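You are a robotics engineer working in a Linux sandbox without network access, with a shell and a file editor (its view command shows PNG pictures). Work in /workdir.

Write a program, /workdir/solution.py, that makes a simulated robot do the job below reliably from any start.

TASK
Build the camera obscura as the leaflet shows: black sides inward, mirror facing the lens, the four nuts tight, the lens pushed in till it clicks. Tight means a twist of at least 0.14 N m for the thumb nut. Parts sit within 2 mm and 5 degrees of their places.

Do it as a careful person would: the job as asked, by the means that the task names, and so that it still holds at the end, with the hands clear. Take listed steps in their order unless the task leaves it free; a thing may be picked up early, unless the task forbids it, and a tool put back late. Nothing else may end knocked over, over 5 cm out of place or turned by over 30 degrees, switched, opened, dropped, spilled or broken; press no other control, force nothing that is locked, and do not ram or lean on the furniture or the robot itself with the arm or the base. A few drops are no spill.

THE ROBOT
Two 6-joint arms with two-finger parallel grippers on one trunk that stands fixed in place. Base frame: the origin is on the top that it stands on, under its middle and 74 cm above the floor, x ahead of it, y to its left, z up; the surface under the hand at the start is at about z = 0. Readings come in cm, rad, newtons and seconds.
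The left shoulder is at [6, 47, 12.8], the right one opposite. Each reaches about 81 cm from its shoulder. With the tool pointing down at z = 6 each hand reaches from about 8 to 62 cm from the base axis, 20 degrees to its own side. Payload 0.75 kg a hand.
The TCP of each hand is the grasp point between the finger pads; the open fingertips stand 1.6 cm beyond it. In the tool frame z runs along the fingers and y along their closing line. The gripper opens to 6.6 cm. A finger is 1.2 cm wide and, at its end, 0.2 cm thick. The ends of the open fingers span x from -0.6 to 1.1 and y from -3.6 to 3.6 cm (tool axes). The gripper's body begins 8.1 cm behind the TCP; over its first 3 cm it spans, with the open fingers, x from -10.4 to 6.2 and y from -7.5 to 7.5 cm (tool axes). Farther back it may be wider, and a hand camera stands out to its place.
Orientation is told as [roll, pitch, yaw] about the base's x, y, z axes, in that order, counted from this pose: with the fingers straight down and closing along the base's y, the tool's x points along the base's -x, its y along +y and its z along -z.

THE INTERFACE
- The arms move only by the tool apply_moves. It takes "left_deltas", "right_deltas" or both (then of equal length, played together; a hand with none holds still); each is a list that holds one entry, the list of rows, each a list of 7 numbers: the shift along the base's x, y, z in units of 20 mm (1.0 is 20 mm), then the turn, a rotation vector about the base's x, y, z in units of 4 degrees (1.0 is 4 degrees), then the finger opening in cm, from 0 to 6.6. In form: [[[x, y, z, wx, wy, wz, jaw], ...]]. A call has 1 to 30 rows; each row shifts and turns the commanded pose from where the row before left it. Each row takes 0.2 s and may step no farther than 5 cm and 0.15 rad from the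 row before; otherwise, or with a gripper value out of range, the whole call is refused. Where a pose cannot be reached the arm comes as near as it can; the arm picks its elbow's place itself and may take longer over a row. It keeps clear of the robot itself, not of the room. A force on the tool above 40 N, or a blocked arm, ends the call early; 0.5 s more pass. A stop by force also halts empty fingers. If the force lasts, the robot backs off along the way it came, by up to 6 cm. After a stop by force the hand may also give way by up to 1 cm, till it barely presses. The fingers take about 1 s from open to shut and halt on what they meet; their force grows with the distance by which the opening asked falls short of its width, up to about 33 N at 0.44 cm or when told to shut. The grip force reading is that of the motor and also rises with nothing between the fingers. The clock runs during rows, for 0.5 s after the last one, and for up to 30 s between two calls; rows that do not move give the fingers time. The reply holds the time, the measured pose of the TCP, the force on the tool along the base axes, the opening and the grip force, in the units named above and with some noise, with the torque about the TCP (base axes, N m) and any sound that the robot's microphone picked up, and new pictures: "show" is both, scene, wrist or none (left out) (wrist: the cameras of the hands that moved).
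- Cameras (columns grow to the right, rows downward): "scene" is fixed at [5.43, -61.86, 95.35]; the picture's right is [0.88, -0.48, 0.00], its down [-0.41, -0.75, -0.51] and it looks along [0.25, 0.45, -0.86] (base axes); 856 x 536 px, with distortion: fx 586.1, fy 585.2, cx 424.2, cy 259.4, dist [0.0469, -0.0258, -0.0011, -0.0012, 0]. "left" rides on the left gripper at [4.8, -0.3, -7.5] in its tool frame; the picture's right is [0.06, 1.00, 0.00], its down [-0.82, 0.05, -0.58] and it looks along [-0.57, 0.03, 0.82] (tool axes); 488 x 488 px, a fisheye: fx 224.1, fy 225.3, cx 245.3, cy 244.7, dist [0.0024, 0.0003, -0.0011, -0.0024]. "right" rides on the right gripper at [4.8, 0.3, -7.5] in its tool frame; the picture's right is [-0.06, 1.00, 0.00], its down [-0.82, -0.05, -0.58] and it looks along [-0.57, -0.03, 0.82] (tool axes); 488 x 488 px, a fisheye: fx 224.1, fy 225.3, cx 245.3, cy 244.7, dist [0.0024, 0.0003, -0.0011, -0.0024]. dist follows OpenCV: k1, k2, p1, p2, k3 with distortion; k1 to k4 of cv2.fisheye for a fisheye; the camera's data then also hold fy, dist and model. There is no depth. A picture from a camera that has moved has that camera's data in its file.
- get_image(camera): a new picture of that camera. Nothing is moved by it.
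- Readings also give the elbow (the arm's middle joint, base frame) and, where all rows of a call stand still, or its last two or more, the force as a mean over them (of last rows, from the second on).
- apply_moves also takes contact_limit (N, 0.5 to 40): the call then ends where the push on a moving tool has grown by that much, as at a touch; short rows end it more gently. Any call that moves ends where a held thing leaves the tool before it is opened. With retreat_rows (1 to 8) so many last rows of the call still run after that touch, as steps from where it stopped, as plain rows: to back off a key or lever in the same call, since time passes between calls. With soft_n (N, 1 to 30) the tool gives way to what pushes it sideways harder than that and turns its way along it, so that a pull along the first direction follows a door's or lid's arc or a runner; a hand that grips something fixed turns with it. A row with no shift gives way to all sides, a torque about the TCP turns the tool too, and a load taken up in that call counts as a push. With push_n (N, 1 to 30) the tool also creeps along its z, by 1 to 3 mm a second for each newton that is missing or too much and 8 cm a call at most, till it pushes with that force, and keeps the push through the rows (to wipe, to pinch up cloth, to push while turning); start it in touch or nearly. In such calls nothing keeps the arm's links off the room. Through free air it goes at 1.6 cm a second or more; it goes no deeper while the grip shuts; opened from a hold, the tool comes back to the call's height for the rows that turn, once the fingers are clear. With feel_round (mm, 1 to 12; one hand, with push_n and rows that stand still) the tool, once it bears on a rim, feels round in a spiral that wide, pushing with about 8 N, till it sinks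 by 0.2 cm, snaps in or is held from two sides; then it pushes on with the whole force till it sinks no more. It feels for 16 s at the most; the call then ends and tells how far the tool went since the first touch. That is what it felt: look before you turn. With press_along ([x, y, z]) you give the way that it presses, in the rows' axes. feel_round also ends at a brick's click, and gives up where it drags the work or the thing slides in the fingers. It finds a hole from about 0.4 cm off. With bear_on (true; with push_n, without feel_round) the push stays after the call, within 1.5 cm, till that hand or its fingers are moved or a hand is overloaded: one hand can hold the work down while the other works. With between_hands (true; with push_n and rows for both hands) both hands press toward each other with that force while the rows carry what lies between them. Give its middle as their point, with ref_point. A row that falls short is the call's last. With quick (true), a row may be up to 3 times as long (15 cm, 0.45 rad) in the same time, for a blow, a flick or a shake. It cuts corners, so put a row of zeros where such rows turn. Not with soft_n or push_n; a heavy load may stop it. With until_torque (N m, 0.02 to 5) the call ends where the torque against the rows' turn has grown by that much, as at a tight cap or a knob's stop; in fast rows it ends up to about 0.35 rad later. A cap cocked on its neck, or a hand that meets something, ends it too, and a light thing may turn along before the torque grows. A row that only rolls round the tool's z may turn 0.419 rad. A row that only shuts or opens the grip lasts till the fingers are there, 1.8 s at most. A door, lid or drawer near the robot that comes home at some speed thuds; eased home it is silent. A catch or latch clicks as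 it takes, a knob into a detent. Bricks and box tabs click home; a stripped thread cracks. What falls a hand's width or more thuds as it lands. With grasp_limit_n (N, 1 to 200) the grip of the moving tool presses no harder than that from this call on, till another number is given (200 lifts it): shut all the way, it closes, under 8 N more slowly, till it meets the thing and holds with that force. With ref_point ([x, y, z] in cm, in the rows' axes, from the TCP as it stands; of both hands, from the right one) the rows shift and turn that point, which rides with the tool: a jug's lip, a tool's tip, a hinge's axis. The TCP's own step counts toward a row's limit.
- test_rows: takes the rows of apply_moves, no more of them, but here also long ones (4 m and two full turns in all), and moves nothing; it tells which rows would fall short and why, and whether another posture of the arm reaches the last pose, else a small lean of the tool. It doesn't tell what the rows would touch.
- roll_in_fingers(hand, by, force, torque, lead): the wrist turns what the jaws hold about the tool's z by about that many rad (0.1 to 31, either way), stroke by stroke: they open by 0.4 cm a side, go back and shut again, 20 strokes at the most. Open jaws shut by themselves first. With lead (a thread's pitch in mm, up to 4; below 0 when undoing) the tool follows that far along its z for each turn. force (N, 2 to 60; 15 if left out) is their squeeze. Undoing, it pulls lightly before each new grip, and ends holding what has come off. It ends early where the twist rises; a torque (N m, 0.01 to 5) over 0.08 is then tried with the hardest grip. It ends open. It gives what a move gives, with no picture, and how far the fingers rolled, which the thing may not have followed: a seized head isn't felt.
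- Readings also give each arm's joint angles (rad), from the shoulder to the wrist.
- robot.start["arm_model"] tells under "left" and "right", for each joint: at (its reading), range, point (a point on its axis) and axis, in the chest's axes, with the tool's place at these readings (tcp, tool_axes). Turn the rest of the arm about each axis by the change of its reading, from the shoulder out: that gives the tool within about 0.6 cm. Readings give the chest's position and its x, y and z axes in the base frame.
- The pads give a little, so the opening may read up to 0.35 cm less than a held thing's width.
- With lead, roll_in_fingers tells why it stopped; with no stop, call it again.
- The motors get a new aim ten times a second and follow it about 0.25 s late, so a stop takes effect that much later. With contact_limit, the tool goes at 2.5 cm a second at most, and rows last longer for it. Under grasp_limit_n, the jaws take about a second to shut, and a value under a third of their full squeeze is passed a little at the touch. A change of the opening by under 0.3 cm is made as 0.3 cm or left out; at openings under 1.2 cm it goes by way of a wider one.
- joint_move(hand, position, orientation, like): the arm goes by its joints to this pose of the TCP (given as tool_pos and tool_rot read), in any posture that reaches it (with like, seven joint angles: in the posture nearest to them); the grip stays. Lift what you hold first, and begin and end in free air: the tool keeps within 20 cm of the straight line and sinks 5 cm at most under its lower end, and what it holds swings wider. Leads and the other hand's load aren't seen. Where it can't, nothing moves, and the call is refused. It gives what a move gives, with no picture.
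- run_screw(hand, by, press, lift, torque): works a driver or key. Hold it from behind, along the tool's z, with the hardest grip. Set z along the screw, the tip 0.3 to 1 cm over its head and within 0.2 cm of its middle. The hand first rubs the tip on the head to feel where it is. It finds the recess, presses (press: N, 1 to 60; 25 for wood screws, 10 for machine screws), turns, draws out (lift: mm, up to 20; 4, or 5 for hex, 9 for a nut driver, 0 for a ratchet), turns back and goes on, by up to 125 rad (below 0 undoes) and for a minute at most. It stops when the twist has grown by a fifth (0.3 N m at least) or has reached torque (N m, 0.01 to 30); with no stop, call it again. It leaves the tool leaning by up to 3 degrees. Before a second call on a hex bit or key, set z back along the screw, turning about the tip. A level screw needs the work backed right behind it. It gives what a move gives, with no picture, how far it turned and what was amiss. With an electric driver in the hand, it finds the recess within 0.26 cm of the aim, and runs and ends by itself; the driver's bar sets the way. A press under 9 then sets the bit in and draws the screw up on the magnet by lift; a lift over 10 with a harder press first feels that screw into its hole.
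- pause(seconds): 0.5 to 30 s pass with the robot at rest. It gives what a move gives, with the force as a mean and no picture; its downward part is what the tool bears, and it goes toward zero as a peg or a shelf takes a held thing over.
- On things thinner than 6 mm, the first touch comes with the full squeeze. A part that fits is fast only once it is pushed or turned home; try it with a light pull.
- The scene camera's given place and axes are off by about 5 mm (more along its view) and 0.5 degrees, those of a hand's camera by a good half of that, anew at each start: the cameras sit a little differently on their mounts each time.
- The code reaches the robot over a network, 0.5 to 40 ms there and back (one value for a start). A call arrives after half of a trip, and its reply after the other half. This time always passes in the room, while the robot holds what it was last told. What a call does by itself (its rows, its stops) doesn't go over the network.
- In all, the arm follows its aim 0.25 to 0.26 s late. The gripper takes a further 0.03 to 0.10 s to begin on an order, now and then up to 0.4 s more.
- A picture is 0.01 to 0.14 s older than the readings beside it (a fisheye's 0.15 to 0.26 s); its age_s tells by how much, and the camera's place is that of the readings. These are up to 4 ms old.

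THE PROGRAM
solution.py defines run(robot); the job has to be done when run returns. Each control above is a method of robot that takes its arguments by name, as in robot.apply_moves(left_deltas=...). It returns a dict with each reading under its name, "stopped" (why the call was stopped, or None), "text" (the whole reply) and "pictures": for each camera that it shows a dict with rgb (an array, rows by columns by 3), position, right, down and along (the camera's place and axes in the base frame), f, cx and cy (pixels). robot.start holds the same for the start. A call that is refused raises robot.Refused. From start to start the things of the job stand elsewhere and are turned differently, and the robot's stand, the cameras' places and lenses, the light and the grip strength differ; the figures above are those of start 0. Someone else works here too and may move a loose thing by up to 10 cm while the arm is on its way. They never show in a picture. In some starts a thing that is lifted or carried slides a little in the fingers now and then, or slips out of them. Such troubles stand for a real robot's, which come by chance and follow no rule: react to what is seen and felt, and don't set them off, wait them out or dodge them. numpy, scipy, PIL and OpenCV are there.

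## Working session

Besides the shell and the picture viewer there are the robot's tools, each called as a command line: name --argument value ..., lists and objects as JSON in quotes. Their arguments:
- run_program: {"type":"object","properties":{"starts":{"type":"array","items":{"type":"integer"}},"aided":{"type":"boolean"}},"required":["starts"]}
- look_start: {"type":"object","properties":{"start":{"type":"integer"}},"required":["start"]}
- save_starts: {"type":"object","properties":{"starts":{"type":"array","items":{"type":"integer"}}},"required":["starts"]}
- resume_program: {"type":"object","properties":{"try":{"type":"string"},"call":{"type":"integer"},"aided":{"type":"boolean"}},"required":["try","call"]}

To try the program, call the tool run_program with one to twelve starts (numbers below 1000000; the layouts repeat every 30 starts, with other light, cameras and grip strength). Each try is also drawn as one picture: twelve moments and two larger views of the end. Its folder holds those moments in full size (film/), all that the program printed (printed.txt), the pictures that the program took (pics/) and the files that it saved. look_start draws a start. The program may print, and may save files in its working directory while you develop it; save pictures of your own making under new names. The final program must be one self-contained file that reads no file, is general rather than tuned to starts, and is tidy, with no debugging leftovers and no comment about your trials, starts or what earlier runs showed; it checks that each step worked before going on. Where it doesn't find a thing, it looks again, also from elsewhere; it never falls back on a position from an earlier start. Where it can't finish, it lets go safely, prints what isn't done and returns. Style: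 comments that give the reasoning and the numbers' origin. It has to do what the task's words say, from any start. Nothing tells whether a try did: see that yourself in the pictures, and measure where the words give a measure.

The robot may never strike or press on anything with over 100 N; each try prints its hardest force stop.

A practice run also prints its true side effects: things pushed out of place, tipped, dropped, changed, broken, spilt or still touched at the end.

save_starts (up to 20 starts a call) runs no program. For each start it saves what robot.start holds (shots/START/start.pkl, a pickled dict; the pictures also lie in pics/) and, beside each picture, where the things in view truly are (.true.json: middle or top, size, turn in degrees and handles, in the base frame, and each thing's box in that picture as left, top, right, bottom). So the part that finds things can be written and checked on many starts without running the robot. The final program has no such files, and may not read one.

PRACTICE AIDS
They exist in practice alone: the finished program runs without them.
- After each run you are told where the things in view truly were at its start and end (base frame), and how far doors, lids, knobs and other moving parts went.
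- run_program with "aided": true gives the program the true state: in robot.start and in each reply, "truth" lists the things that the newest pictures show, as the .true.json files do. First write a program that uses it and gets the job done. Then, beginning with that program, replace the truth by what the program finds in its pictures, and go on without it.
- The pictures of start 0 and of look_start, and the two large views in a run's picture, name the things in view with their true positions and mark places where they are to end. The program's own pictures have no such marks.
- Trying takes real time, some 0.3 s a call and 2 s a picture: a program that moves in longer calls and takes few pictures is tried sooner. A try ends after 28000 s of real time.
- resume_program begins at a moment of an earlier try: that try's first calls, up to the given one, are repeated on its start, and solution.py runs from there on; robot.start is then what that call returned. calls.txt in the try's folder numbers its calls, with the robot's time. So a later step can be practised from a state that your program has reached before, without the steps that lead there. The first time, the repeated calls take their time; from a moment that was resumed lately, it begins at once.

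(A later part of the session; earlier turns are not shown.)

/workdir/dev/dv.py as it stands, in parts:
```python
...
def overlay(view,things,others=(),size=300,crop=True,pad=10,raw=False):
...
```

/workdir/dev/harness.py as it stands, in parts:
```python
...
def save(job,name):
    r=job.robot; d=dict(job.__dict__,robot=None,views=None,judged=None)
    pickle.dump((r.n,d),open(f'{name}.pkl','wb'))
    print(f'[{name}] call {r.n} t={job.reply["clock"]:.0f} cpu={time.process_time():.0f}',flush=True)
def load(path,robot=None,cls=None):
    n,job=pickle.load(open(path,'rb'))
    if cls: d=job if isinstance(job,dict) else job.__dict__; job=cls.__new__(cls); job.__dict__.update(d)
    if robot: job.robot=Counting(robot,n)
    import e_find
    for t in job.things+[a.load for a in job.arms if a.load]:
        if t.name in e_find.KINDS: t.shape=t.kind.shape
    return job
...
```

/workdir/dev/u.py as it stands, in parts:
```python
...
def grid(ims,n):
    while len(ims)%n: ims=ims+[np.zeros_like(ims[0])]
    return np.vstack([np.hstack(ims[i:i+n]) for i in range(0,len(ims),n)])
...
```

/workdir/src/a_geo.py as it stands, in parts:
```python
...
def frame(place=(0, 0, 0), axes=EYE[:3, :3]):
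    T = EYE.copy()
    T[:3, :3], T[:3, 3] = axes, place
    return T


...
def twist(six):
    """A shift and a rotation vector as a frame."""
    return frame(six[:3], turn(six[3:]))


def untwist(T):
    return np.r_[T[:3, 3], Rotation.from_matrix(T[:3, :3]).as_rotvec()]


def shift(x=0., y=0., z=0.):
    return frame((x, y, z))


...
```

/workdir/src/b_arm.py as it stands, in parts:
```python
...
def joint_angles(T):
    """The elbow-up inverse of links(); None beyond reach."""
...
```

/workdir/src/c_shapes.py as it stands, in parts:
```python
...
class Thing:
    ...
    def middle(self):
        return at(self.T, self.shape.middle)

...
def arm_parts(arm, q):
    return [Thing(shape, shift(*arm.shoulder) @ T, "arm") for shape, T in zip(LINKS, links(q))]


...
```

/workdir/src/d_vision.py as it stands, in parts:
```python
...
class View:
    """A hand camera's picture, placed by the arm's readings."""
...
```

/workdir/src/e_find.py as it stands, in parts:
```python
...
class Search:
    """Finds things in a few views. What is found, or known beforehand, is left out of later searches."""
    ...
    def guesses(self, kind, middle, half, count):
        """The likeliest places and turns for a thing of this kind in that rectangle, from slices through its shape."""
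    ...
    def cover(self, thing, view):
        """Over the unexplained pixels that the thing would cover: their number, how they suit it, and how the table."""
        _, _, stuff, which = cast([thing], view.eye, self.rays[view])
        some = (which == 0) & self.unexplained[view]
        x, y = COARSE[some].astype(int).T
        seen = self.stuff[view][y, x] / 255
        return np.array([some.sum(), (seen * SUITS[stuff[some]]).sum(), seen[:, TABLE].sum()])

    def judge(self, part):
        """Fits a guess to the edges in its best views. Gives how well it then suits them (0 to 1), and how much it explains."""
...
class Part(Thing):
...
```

```bash
cd /workdir; grep -A40 "take lens " runs/058_start6/log.txt | tail -1 >/dev/null; for s in 24 6; do echo == $s; awk '/\[board\]/{f=1} f' runs/058_start$s/log.txt | cut -c1-330; done
```

```text
== 24
[board] call 119 t=352 cpu=91
  take lens right cost 12.9 lean 15 
   121 lens 0.75 mm [-0.4  0.3  0.8] deg [ 0.   0.  -0.4]
   bare 0.01 of 441
   124 lens 0.70 mm [-0.1  0.   0.8] deg [0.  0.  0.2]
   bare 0.02 of 677
   127 lens 0.68 mm [-0.2 -0.2  0.8] deg [-0. -0.  0.]
   bare 0.02 of 1108
   127 at grasp off mm [-0.3  0.4 -0.8] deg [ 0.1  0.1 -0.1] Fz 0.3 gap 5.39
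   128 shut off mm [-0.1  0.6 -0.8] deg [ 0.1 -0.  -0. ] Fz 1.8 gap 3.57
   stop: None ['right hand out of reach, approached as far as the arm can: row 22 (row 22: the arm is stretched; short by 1.9 cm and 0.017 rad)']
   133 build 0.39 0.39 mm [ 0.1 -0.1 -0.1] deg [-0. -0.  0.]
   133 build 0.39 mm [-0.5 -1.9 -0.2] deg [-0.  -0.   0.7]
   133 load 0.07 mm [ 0.  -0.  -0.7] deg [0. 0. 0.]
   137 build 0.51 mm [-0.5 -0.3 -0.2] deg [-0.1 -0.  -0.4]
   137 load 0.14 mm [ 0.2  0.7 -0.5] deg [ 1.5 -0.3  0. ]
   138    hover h 1.53 [ 0.  -1.4 -2.5 -0.2 -0.5  0.5]  Fz -0.4 gap 3.57
   139    hover h 1.47 [ 0.  -1.5 -1.7 -0.  -0.5 -0.3]  Fz -1.9 gap 3.57
   140    hover h 1.59 [ 0.   0.3 -1.8 -0.   0.2 -0.4]  Fz -0.3 gap 3.57
   141    hover h 1.61 [ 0.  -0.3 -0.4 -0.   0.3 -0. ]  Fz -3.1 gap 3.57
   142   gate 1.2 feel h 1.05 off mm [ 0.  -1.7  6.8] deg [-0.1  1.5  0.1] Fz -3.7 gap 3.57
   143    hover h 1.20 [ 0.   0.9  3.1 -0.1 -0.   0.3]  Fz -2.4 gap 3.57
   144    hover h 1.45 [ 0.   0.3  0.5 -0.1  0.  -0.1]  Fz -2.5 gap 3.57
   145   gate 1.2 feel h 0.86 off mm [ 0.  -1.4 10.5] deg [-0.3  0.9 -0.2] Fz -5.5 gap 3.57
   146    hover h 1.34 [ 0.   0.1 -0.3  0.1 -0.1 -0.3]  Fz -2.3 gap 3.57
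   147   gate 1.2 feel h 0.51 off mm [ 0.  -2.9  3.2] deg [-0.1  0.  -0.1] Fz -3.0 gap 3.57
   148 build 0.59 mm [-0.9 -1.2  0.7] deg [ 0.  -0.1 -0.2]
   148 load 0.30 mm [-0.2 -0.7 -0.6] deg [-2.9  0.7 -0. ]
enter True  1.05 0.86 0.51 seen 0.59 #148
no hold #150
push 6 h 0.14 [ 0.   -2.88  2.24 -0.21 -3.36  0.7 ] dq [-2.08 20.03 12.28  1.96  6.09 -0.25] [0.2, 0.2, 2.7] [0.23, -0.01, 0.06] {'name': 'camera base', 'centre': [17.9, -9.1, 5.5], 'size': [19.0, 12.8, 11.0], 'yaw': -103.0, 'tilt': 0, 'foot_top_z': [0.0, 11.0]}
p 6 h 0.14 [-0.  0.  3.] #151
push 10 h -0.09 [ 0.   -2.73  2.52 -0.09 -3.37  0.73] dq [-4.01 10.56 35.47  6.33  4.9   1.86] [2.6, 20.5, 7.2] [0.3, -0.05, 0.08] {'name': 'camera base', 'centre': [17.8, -9.2, 5.5], 'size': [19.0, 12.8, 11.0], 'yaw': -103.0, 'tilt': 0, 'foot_top_z': [0.0, 11.0]}
p 10 h -0.09 [-21.  -2.   7.] #152
heard: snap #153
push 14 h -0.57 [ 0.   -2.53  3.16 -0.02 -3.9   0.78] dq [-5.7  15.06 31.57  8.63  7.53  1.39] [4.6, 27.9, 10.5] [-0.09, -0.11, -0.02] {'name': 'camera base', 'centre': [17.8, -9.6, 5.5], 'size': [19.0, 12.8, 11.0], 'yaw': -103.0, 'tilt': 0, 'foot_top_z': [0.0, 11.0]}
p 14 h -0.57 [-28.  -2.  11.] #153
push 18 h -1.32 [ 0.   -2.43  3.62 -0.11 -4.82  0.86] dq [-5.45 14.34 35.14  8.26  1.65  3.12] [5.5, 28.0, 10.7] [0.03, 0.03, 0.0] {'name': 'camera base', 'centre': [17.6, -10.3, 5.5], 'size': [19.0, 12.8, 11.0], 'yaw': -103.0, 'tilt': 0, 'foot_top_z': [0.0, 11.0]}
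p 18 h -1.32 [-28.  -1.  11.] #154
lens r 24 True  1.05 0.86 0.51 seen 0.59 h -1.28 #158
   160 build 0.35 0.59 mm [ -2.8 -12.1   0.4] deg [-0.1 -0.1 -0.1]
   160 build 0.59 mm [ -2.  -10.8  -0.5] deg [-0.  -0.1  0.4]
   160 lens 0.55 0.26 mm [-0.1 -0.1 -0.7] deg [-1.4  0.4 -0.5]
 ?0.55 [ 0  0 -1] [ 0 -1  0] 0.0 t91
== 6
[board] call 126 t=339 cpu=80
  take lens left cost 3.4 lean 45 
   128 lens 0.79 mm [-0.7  1.2  1.5] deg [ 0.  -0.   0.2]
   bare 0.02 of 420
   130 lens 0.78 mm [0.3 0.6 0.3] deg [ 0.   0.  -0.1]
   bare 0.03 of 634
   139 lens 0.88 mm [-0.1  0.3  0.6] deg [ 0.  -0.   0.1]
   bare 0.01 of 1015
   139 at grasp off mm [ 0.8  0.  -0.1] deg [-0.1 -0.4 -0. ] Fz -0.7 gap 5.38
   140 shut off mm [ 0.5 -0.7  0.7] deg [-0.3 -0.6 -0.3] Fz -0.2 gap 3.59
   146 build 0.64 mm [-0.4  2.1 -1.5] deg [ 0.  -0.  -0.1]
   146 load 0.08 mm [-0.4 -0.6  0. ] deg [-0. -0.  0.]
   149 build 0.59 mm [-0.  -0.7  0. ] deg [-0.  -0.  -0.1]
   149 load 0.24 mm [-0.1 -0.2 -1.6] deg [-2.5  1.7 -0. ]
   150    hover h 1.56 [-0.  -0.7 -1.1  0.1  0.  -0.4]  Fz 1.9 gap 3.59
   151    hover h 1.57 [-0.   0.1  2.  -0.  -0.1 -0. ]  Fz -2.9 gap 3.59
   152    hover h 1.53 [-0.  -1.3 -0.6 -0.2 -0.  -0.1]  Fz -0.5 gap 3.59
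   153    hover h 1.54 [-0.   0.5 -0.8  0.2  0.1  0.1]  Fz -1.5 gap 3.59
   154   gate 1.2 feel h 1.04 off mm [-0.  -2.7  5.4] deg [-0.2  0.6 -0.1] Fz -2.1 gap 3.59
   155    hover h 1.32 [-0.  -0.7  0.8 -0.1 -0.2  0.1]  Fz 0.1 gap 3.59
   156   gate 1.2 feel h 0.85 off mm [-0.  -0.5  1.8] deg [ 0.2  0.5 -0.3] Fz -6.5 gap 3.59
   157   gate 1.2 feel h 0.34 off mm [-0.  -0.7  2.7] deg [0.1 0.7 0. ] Fz -3.9 gap 3.59
   158 build 0.50 0.50 mm [-0. -0.  0.] deg [ 0. -0.  0.]
   158 build 0.50 mm [-0.3  0.9  0.6] deg [ 0.  -0.  -0.5]
   158 load 0.59 mm [-0.6 -0.9  3.6] deg [ 6.3 -4.1  0. ]
enter False  1.04 0.85 0.34 seen 0.54 #158
lens l 53 False  1.04 0.85 0.34 seen 0.54 h 0.54 #158
   160 build 0.56 0.49 mm [ 0.5 -1.4 -0.1] deg [ 0.  -0.  -1.2]
   160 build 0.56 mm [-0.   0.2 -0.6] deg [-0.  -0.   0.4]
   160 load 0.15 mm [-0.  -0.  -1.1] deg [-1.2  0.9 -0. ]
   162 build 0.53 mm [ 0.2 -0.4  0.3] deg [-0.   0.  -0.4]
   162 load 0.00 mm [-0.  0.  0.] deg [0. 0. 0.]
   163    hover h 1.42 [-0.  -0.1  0.8  0.1  0.3  0.1]  Fz -2.8 gap 3.59
   164   gate 1.2 feel h 0.80 off mm [-0.  -0.6  4.8] deg [0.1 0.  0.3] Fz -2.6 gap 3.59
   165 build 0.49 0.49 mm [ 0.  0. -0.] deg [-0. -0.  0.]
   165 build 0.49 mm [ 0.3 -0.1 -0.4] deg [-0.  -0.  -0.1]
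   165 load 0.00 mm [0. 0. 0.] deg [-0. -0.  0.]
enter True  0.80 seen 0.81 #165
no hold #167
push 6 h 0.39 [-0.    2.32  5.8   0.24 -0.31  1.07] dq [ 6.61 20.26  8.09  9.61  0.22  2.91] [-2.5, -0.2, 0.8] [-0.16, 0.02, 0.0] {'name': 'camera base', 'centre': [20.3, 21.8, 5.5], 'size': [19.0, 12.8, 11.0], 'yaw': 56.0, 'tilt': 0, 'foot_top_z': [0.0, 11.0]}
p 6 h 0.39 [-2.  2.  1.] #168
push 10 h -0.03 [-0.    1.49  3.16  0.32 -0.94  1.21] dq [16.53 11.85 11.07 14.32  3.66  6.37] [-5.1, -13.0, 2.7] [0.08, 0.16, 0.2] {'name': 'camera base', 'centre': [20.4, 21.9, 5.5], 'size': [19.0, 12.8, 11.0], 'yaw': 56.0, 'tilt': 0, 'foot_top_z': [0.0, 11.0]}
p 10 h -0.03 [-14.  -3.   3.] #169
push 14 h -0.65 [-0.    0.52  2.29  0.8  -1.6   1.68] dq [19.78  2.78 16.45 19.04 -1.13  5.18] [-5.0, -14.9, 1.7] [0.09, 0.11, 0.2] {'name': 'camera base', 'centre': [20.8, 22.4, 5.5], 'size': [19.0, 12.8, 11.0], 'yaw': 56.0, 'tilt': 0, 'foot_top_z': [0.0, 11.0]}
p 14 h -0.65 [-15.  -4.   2.] #170
push 18 h -1.50 [-0.    0.44  1.72  1.01 -2.41  2.03] dq [25.57 -1.55 15.83 20.77 -2.82  6.51] [-4.7, -18.1, 3.1] [0.04, 0.13, 0.11] {'name': 'camera base', 'centre': [21.3, 23.0, 5.5], 'size': [19.0, 12.8, 11.0], 'yaw': 55.0, 'tilt': 0, 'foot_top_z': [0.0, 11.0]}
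p 18 h -1.50 [-18.  -6.   3.] #171
lens l 51 True  0.80 seen 0.81 h -1.34 #175
   177 build 0.30 0.54 mm [ 8.6 10.3  1.3] deg [-0.  -0.  -0.8]
   177 build 0.54 mm [ 9.7 12.3  0.3] deg [-0. -0. -1.]
   177 lens 0.77 0.77 mm [-0.7 -2.  -0.2] deg [ 1.1 -0.4  1.2]
 ?0.77 [-2 -1  0] [ 0 -1  1] 0.0 t91
```

View /workdir/runs/058_start6/film.png

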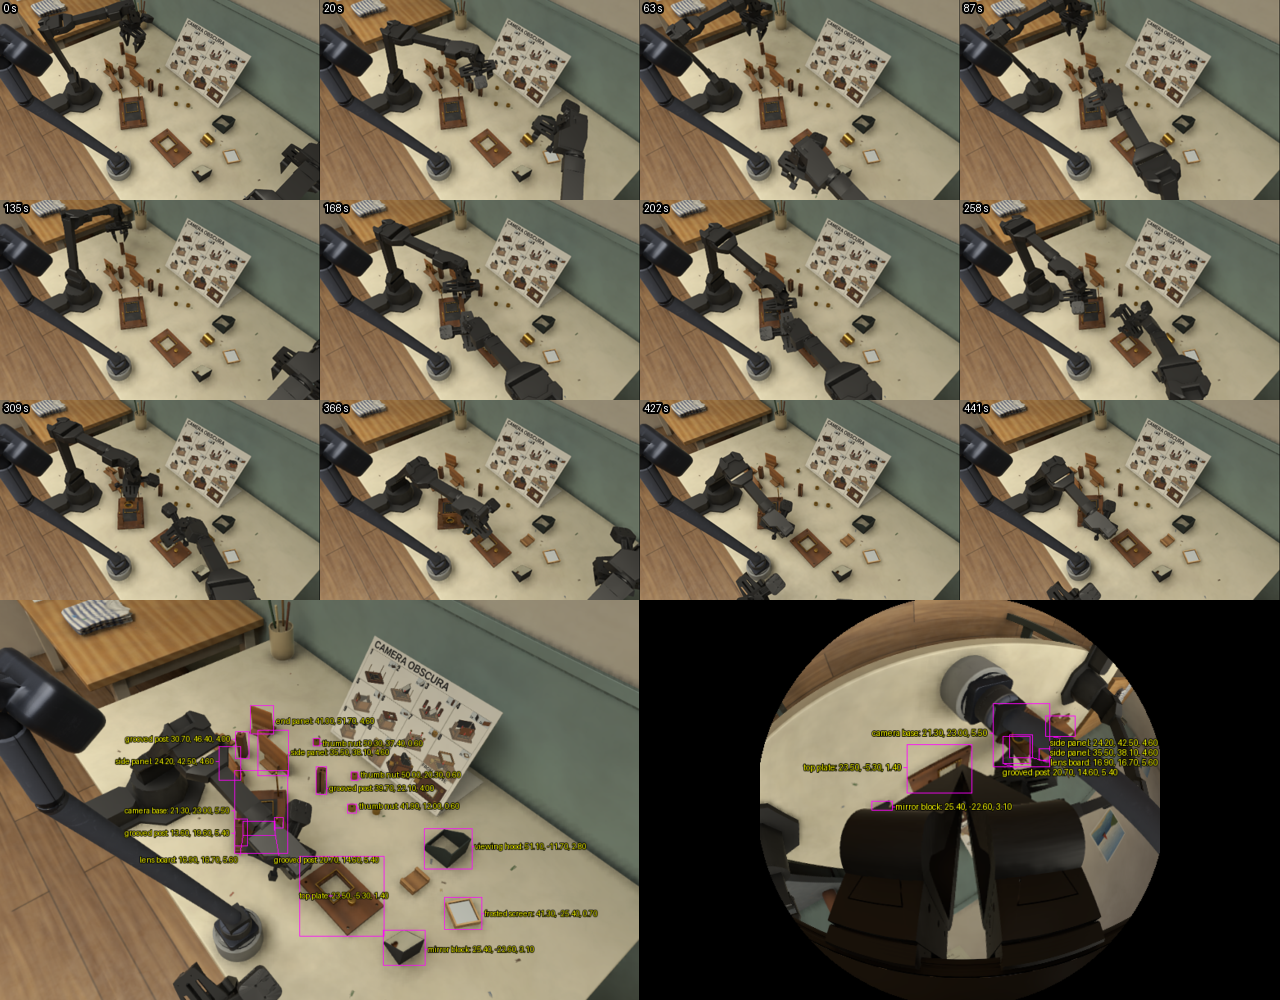

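```bash
cd /workdir; cat runs/058_start12/log.txt | head; cat dev/t37.py; awk '/take lens board/{f=1} f' runs/058_start1/log.txt | cut -c1-150 | sed -n 8,50p; grep -B3 -A3 "^drag" runs/058_start1/log.txt | cut -c1-150 | head -30; cat dev/dbg.py
```

```text
seek 0 30 missing ['screen', 'nut']
seek 0 30 missing ['screen', 'nut']
seek 1 36 missing ['screen', 'nut']
seek 2 42 missing ['screen', 'nut']
seek 3 46 missing ['screen', 'nut']
Traceback (most recent call last):
  File "/workdir/dev/harness.py", line 72, in run
    try: f(robot)
         ~^^^^^^^
  File "solution.py", line 11, in run
from harness import *
from j_job import *
class J(Job,Debug): pass
for f in sys.argv[1:]:
    job=load(glob.glob('/workdir/runs/'+f+'/survey.pkl')[0],None,J); job.robot=type('R',(),dict(n=0))()
    job.built=[job.base]; t=time.time()
    way=job.way_to_site(); print(f,len(way),'%.1fs'%(time.time()-t))
    if way:
        print([len(job.leg(a,g,way)[0]) for a in job.arms for g in BY_THE_FRAME]); job.base.T=way[-1]
    s=''
    for step in STEPS:
        seats=list(step)
        while seats:
            t=time.time()
            try: part,c=job.next_carry(seats)
            except Trouble as e: s+=' !'+seats[0].name; seats.pop(); continue
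            s+=' %s%s:%s%.1f/%.0f'%(part.name[:4],'' if c.goal.seat else '*',c.arm.name[0],c.cost,np.arccos(-c.grasp[2,2])/DEG)+('(%.0fs)'%(time.time()-t) if time.time()-t>3 else '')
            part.become(c.goal.kind or KINDS[part.name],c.goal.T)
            if c.goal.seat: job.built.append(part); seats.remove(c.goal.seat)
    print(s,flush=True)
   157 at grasp off mm [-0.6  0.3 -0.2] deg [-0.1 -0.3 -0. ] Fz -0.5 gap 2.42
   158 shut off mm [-0.7  0.2 -0.1] deg [-0.1 -0.3 -0. ] Fz 0.3 gap 0.29
   162 build 0.75 mm [ 0.4 -0.1 -0.6] deg [-0.   0.   0.1]
   162 load 0.34 mm [0.  1.5 3. ] deg [-0.  0.  0.]
   166 build 0.75 mm [-0.   0.4  0.2] deg [-0.  0. -0.]
   166 load 0.11 mm [0.  0.7 0.7] deg [ 0. -0.  0.]
   167    hover h 8.48 [-0.3  0.5 -0.   0.   0.1  0. ]  Fz 2.8 gap 0.29
   168   gate 7.9 feel h 7.88 off mm [1.2 0.1 0. ] deg [ 0.3 -0.2  0.3] Fz 5.5 gap 0.29
   169    hover h 8.12 [ 1.3  1.3 -0.   0.  -0.1  0.4]  Fz 2.3 gap 0.29
   170    hover h 8.42 [ 1.3 -0.1 -0.   0.1 -0.1  0. ]  Fz 0.3 gap 0.29
   171    hover h 8.11 [-1.   0.1 -0.   0.  -0.   0.1]  Fz 3.0 gap 0.29
   172   gate 7.9 feel h 7.76 off mm [ 0.2  0.  -0. ] deg [-0.   0.2  0.1] Fz 4.6 gap 0.29
   173   gate 7.9 feel h 7.72 off mm [0.6 0.1 0. ] deg [ 0.1  0.2 -0.2] Fz 3.7 gap 0.29
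   174    hover h 7.84 [-1.  -0.3 -0.  -0.2  0.2 -0.2]  Fz -4.6 gap 0.29
   175    hover h 8.31 [ 0.2 -0.1 -0.   0.   0.  -0.2]  Fz -0.2 gap 0.29
   176   gate 7.9 feel h 7.69 off mm [0.6 1.6 0. ] deg [ 0.5  0.2 -0. ] Fz -0.2 gap 0.29
   177   gate 7.9 feel h 7.64 off mm [0.5 1.  0. ] deg [0.4 0.2 0.2] Fz 4.2 gap 0.29
lens l 9 False  7.88 7.76 7.72 7.69 7.64 h 7.64 #177
   179 build 0.75 mm [-0.4 -0.1 -0.3] deg [-0.   0.   0.1]
   179 load 0.87 mm [-0.1 -7.1 -0.5] deg [-7.5  0.1  0. ]
   181 build 0.75 mm [ 0.2  0.6 -0. ] deg [-0.  0.  0.]
   181 load 0.21 mm [0.  0.2 0.3] deg [ 1.5 -0.   0. ]
   182    hover h 8.53 [ 0.6  0.1 -0.   0.2 -0.1  0.1]  Fz 5.2 gap 0.29
   183   gate 7.9 feel h 7.76 off mm [2.8 0.8 0. ] deg [ 0.1 -0.1  0.5] Fz 11.8 gap 0.29
   184   gate 7.9 feel h 7.64 off mm [1.3 1.  0. ] deg [ 0.3 -0.   0.9] Fz 12.0 gap 0.29
   185   gate 7.3 feel h 7.61 off mm [ 2.2  3.3 -0. ] deg [0.1 0.1 1.1] Fz 13.2 gap 0.29
lens l 3 False  7.76 7.64 7.61 h 7.61 #185
   187 build 0.75 mm [-0.  -0.2 -0.1] deg [-0.  0.  0.]
   187 load 0.75 mm [-0.1 -6.1  0.2] deg [-6.   0.1  0. ]
   189 build 0.75 mm [ 0.   0.6 -0.1] deg [-0.   0.  -0.1]
   189 load 0.08 mm [-0.  -0.7  0. ] deg [ 0.  0. -0.]
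   190    hover h 8.46 [ 1.2  0.4 -0.   0.2  0.   0. ]  Fz 4.8 gap 0.29
   191   gate 7.9 feel h 7.62 off mm [-1.1  0.6  0. ] deg [ 0.7 -0.2 -0.1] Fz 16.5 gap 0.29
   192   gate 7.3 feel h 7.57 off mm [-0.8  2.4 -0. ] deg [ 0.6 -0.2 -0.1] Fz 13.5 gap 0.29
   193    hover h 7.82 [-1.2 -0.9 -0.   0.1  0.3 -0.1]  Fz -4.9 gap 0.29
   194    hover h 9.02 [ 1.9 -0.4 -0.   0.  -0.1  0. ]  Fz -5.0 gap 0.29
   195    hover h 8.09 [ 0.8 -0.1 -0.   0.1 -0.1 -0. ]  Fz 3.7 gap 0.29
   196   gate 7.3 feel h 7.59 off mm [-0.5  2.2 -0. ] deg [ 0.5 -0.1  0.2] Fz 16.4 gap 0.29
   197    hover h 8.02 [ 0.2  0.2 -0.   0.1  0.   0.2]  Fz -5.0 gap 0.29
   198   gate 7.3 feel h 7.62 off mm [-0.6  1.7 -0. ] deg [ 0.6 -0.2  0.4] Fz 7.6 gap 0.29
lens l 4 False  7.62 7.57 7.59 7.62 h 7.62 #198
Traceback (most recent call last):
  File "/workdir/dev/harness.py", line 72, in run
    31 base 0.74 mm [ 0.2 -0.2  0.7] deg [-0.  0. -0.]
drag r 11 gap 0.0 #39
    43 base 0.06 0.05 0.07 mm [-2.9  1.6 -0.2] deg [-0.   0.  -4.5]
LOST base [21. -9.  5.] #43
seek 0 3 missing []
--
    52 base 0.75 mm [ 0.3 -0.1  0.6] deg [-0.   0.   0.1]
   stop: stopped in row 30 (right hand): the held thing left the tool; the commanded pose is now the measured one []
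    59 dragged off mm [-2.3 -0.1 14.6] deg [0.4 1.4 0.2] Fz -1.1 gap 0.0
drag r 11 gap 0.0 #60
    64 base 0.05 0.05 0.06 mm [ 6.9 -0.6  0.1] deg [ 0.   0.  -1.4]
LOST base [19. -7.  6.] #64
seek 0 3 missing []
--
    72 base 0.76 mm [-0.2 -0.2  0.7] deg [-0.   0.   0.1]
   stop: stopped in row 6 (right hand): the held thing left the tool; the commanded pose is now the measured one []
    82 dragged off mm [-0.4  5.  13.4] deg [0.2 0.  0.3] Fz -0.8 gap 0.0
drag r 7 gap 0.0 #83
    87 base 0.88 0.89 0.89 mm [ 2.4 -8.6  0. ] deg [-0.   0.   0.1]
site (17 -6 -1) 6 -> (17 -6 -1) 6 far 0 #87
  take post right cost 0.3 lean 15 
"""python dbg.py RUNDIR first last [per row]: montage of debug overlays by call number"""
import sys,glob,cv2,u,numpy as np
d=glob.glob('/workdir/runs/'+sys.argv[1]+'*')[0]; a,b=int(sys.argv[2]),int(sys.argv[3]); n=int(sys.argv[4]) if len(sys.argv)>4 else 4
fs=[f for f in sorted(glob.glob(d+'/dbg_*.png')) if a<=int(f[:-4].split('_')[-1])<=b]
cv2.imwrite('/workdir/a.png',u.grid([cv2.imread(f) for f in fs[:16]],n)); print(len(fs))
```

```bash
cd /workdir; python - <<'E'
import cv2,glob,numpy as np
f=sorted(glob.glob('runs/058_start12/pics/*.png')); print(len(f),f[-6:])
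ims=[cv2.resize(cv2.imread(p),(300,300)) for p in f[-20:]]
cv2.imwrite('a.png',np.vstack([np.hstack(ims[i:i+5]) for i in range(0,20,5)]))
E
```

```text
49 ['runs/058_start12/pics/052_right.png', 'runs/058_start12/pics/053_right.png', 'runs/058_start12/pics/056_right.png', 'runs/058_start12/pics/058_right.png', 'runs/058_start12/pics/060_left.png', 'runs/058_start12/pics/061_left.png']
```

View /workdir/a.png

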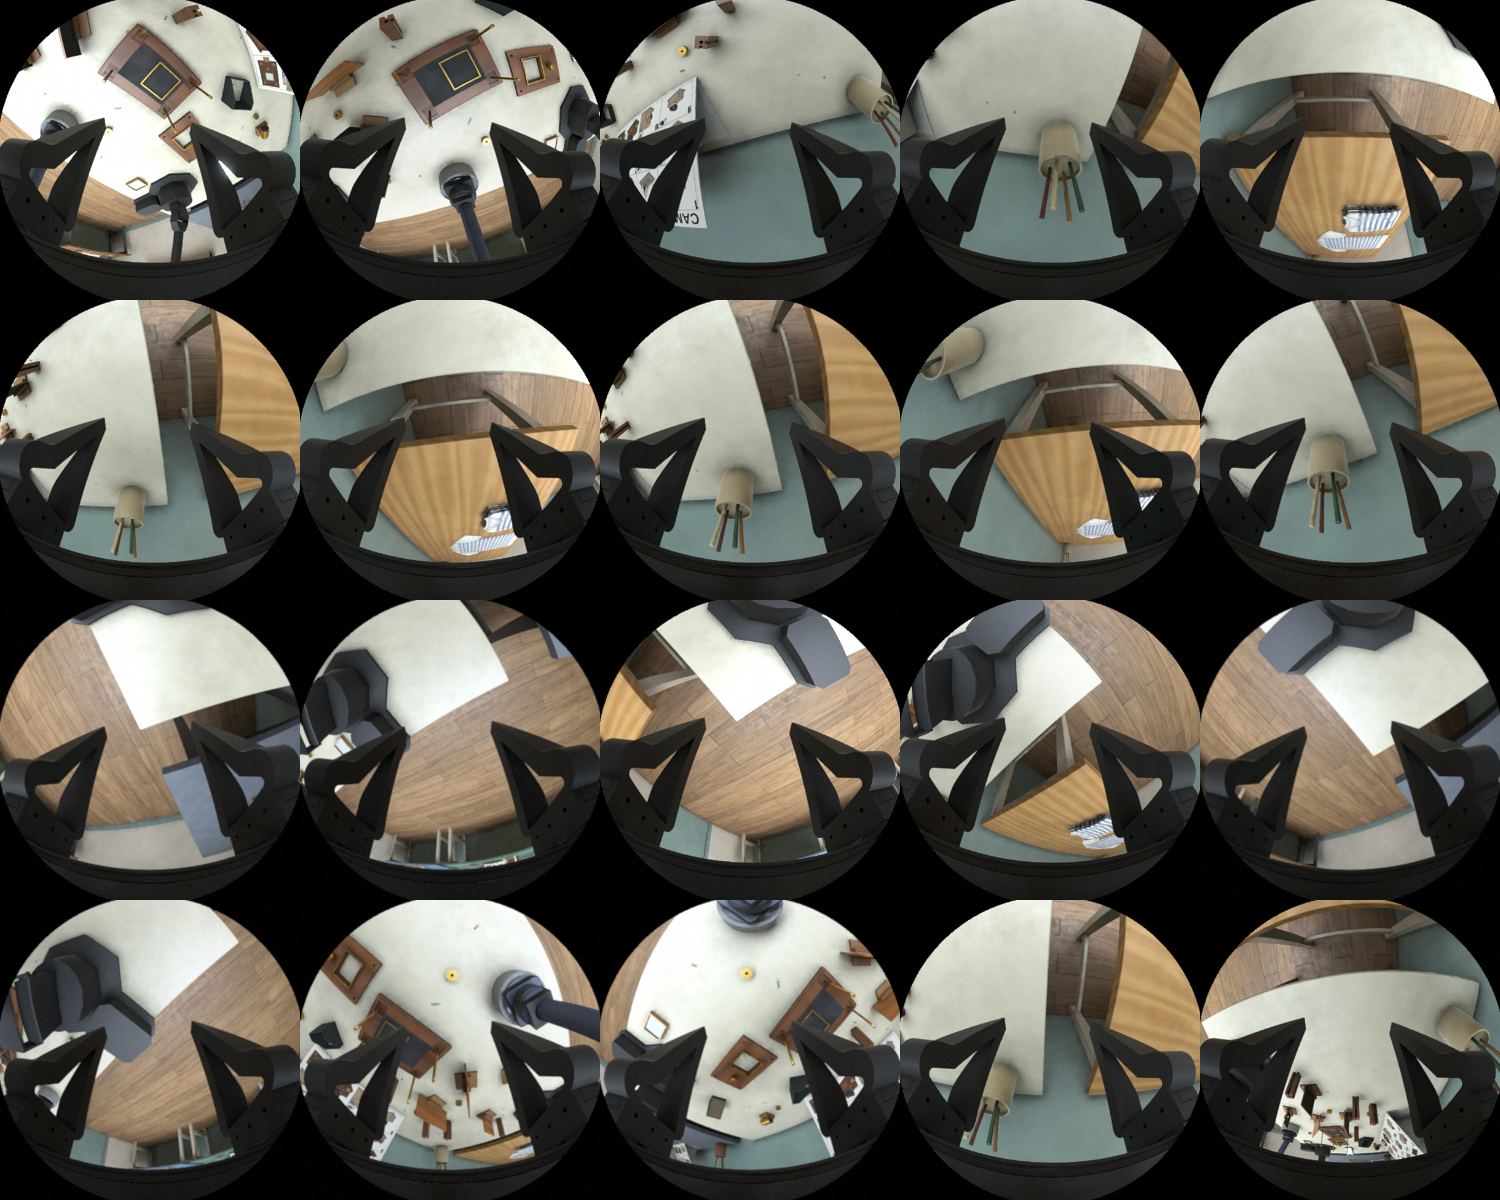

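```bash
cd /workdir; cat runs/058_start12/pics/056_right.json | head -c 700; echo; ls runs/058_start12/pics | head -8; cat > dev/t41.py <<'E'
from harness import *
from j_job import *
import json,u,dv
class J(Job,Debug): pass
def views_of(run,job,last=999):
    views=[]; m0={}
    for f in sorted(glob.glob(f'/workdir/runs/{run}/pics/*.json')):
        n,name=os.path.basename(f)[:-5].split('_')
        if name=='scene' or int(n)>last: continue
        d=json.load(open(f)); arm=getattr(job,name)
        C=frame(d['position'],np.stack([d[k] for k in('right','down','along')],1))
        if name not in m0:
            s=pickle.load(open('/workdir/shots/0/start.pkl','rb')); m0[name]=Arm(name,s).mount
        q=joint_angles(shift(*-arm.shoulder)@twist(untwist(C))@inv(m0[name]))
        arm.q,arm.gap=q,6.6; d['rgb']=cv2.imread(f[:-4]+'png')[...,::-1].copy()
        views.append(View(arm,d,job.fixed+arm_parts(arm,q)[:1])); views[-1].n=int(n)
    return views
if __name__=='__main__':
    job=load('/workdir/runs/058_start12/fail.pkl',None,J); views=views_of('058_start12',job)
    s=Search(views,job.things)
    for name,near in(('screen',(-1.8,-32.6)),('nut',(8.3,-9.7))):
        k=KINDS[name]
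        print(name,[(round(float(a),2),T[:2,3].round()) for a,T in s.guesses(k,TABLE_MIDDLE,TABLE_HALF,8)])
        g=s.guesses(k,near,(3,3),1)[0]; p=Part(k,g[1]); print(g[0],s.judge(p),p.marks,p.T[:2,3])
        vs=sorted(views,key=lambda v:-s.cover(p,v)[0])[:4]
        print([(v.n,s.cover(p,v).round()) for v in vs])
        u.save(f'/workdir/{name[0]}.png',u.grid([dv.overlay(v,[p],[],size=300) for v in vs],4))
    print([(t.name,t.middle.round()) for t in job.things if t.name=='nut'])
    cv2.imwrite('/workdir/a.png',np.vstack([cv2.imread('/workdir/s.png'),cv2.imread('/workdir/n.png')]))
E
cd dev; python t41.py; rm -f ../s.png ../n.png
```

```text
{"position": [7.77, -10.65, 25.84], "right": [-0.7996, 0.6004, 0.0114], "down": [0.4995, 0.6546, 0.5673], "along": [0.3332, 0.4594, -0.8234], "f": 224.1, "cx": 245.3, "cy": 244.7, "fy": 225.3, "dist": [0.0024, 0.0003, -0.0011, -0.0024], "model": "fisheye", "age_s": 0.188}
000_left.json
000_left.png
000_right.json
000_right.png
000_scene.json
000_scene.png
001_left.json
001_left.png
screen [(0.65, array([42., 60.])), (0.65, array([44., 60.])), (0.65, array([40., 60.])), (0.65, array([41., 58.])), (0.65, array([47., 60.])), (0.65, array([37., 60.])), (0.65, array([44., 58.])), (0.65, array([38., 58.]))]
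0.6446256 (np.float64(0.3506764312711104), np.float64(-396.51646855333274)) (np.float64(0.3720950264774651), np.float64(0.30783924085840103)) [ -1.83 -32.6 ]
[(17, array([206.,  78., 168.])), (5, array([159.,  41., 151.])), (58, array([139.,  41., 123.])), (15, array([122.,  34., 110.]))]
nut [(0.76, array([  8., -10.])), (0.59, array([28., 20.])), (0.59, array([ 48., -36.])), (0.59, array([44., 17.])), (0.57, array([39., 29.])), (0.57, array([45., 24.])), (0.57, array([22., 42.])), (0.57, array([37.,  1.]))]
0.7697026 (np.float64(0.47529004103490297), np.float64(12.499215692573912)) (np.float64(0.4487219896359315), np.float64(0.5284261438328457)) [ 8.12 -9.89]
[(56, array([31., 29.,  2.])), (58, array([29., 26.,  2.])), (24, array([26.,  3., 23.])), (5, array([22., 11., 10.]))]
[('nut', array([44., 17.,  1.])), ('nut', array([ 47., -36.,   1.])), ('nut', array([28., 20.,  1.]))]
```

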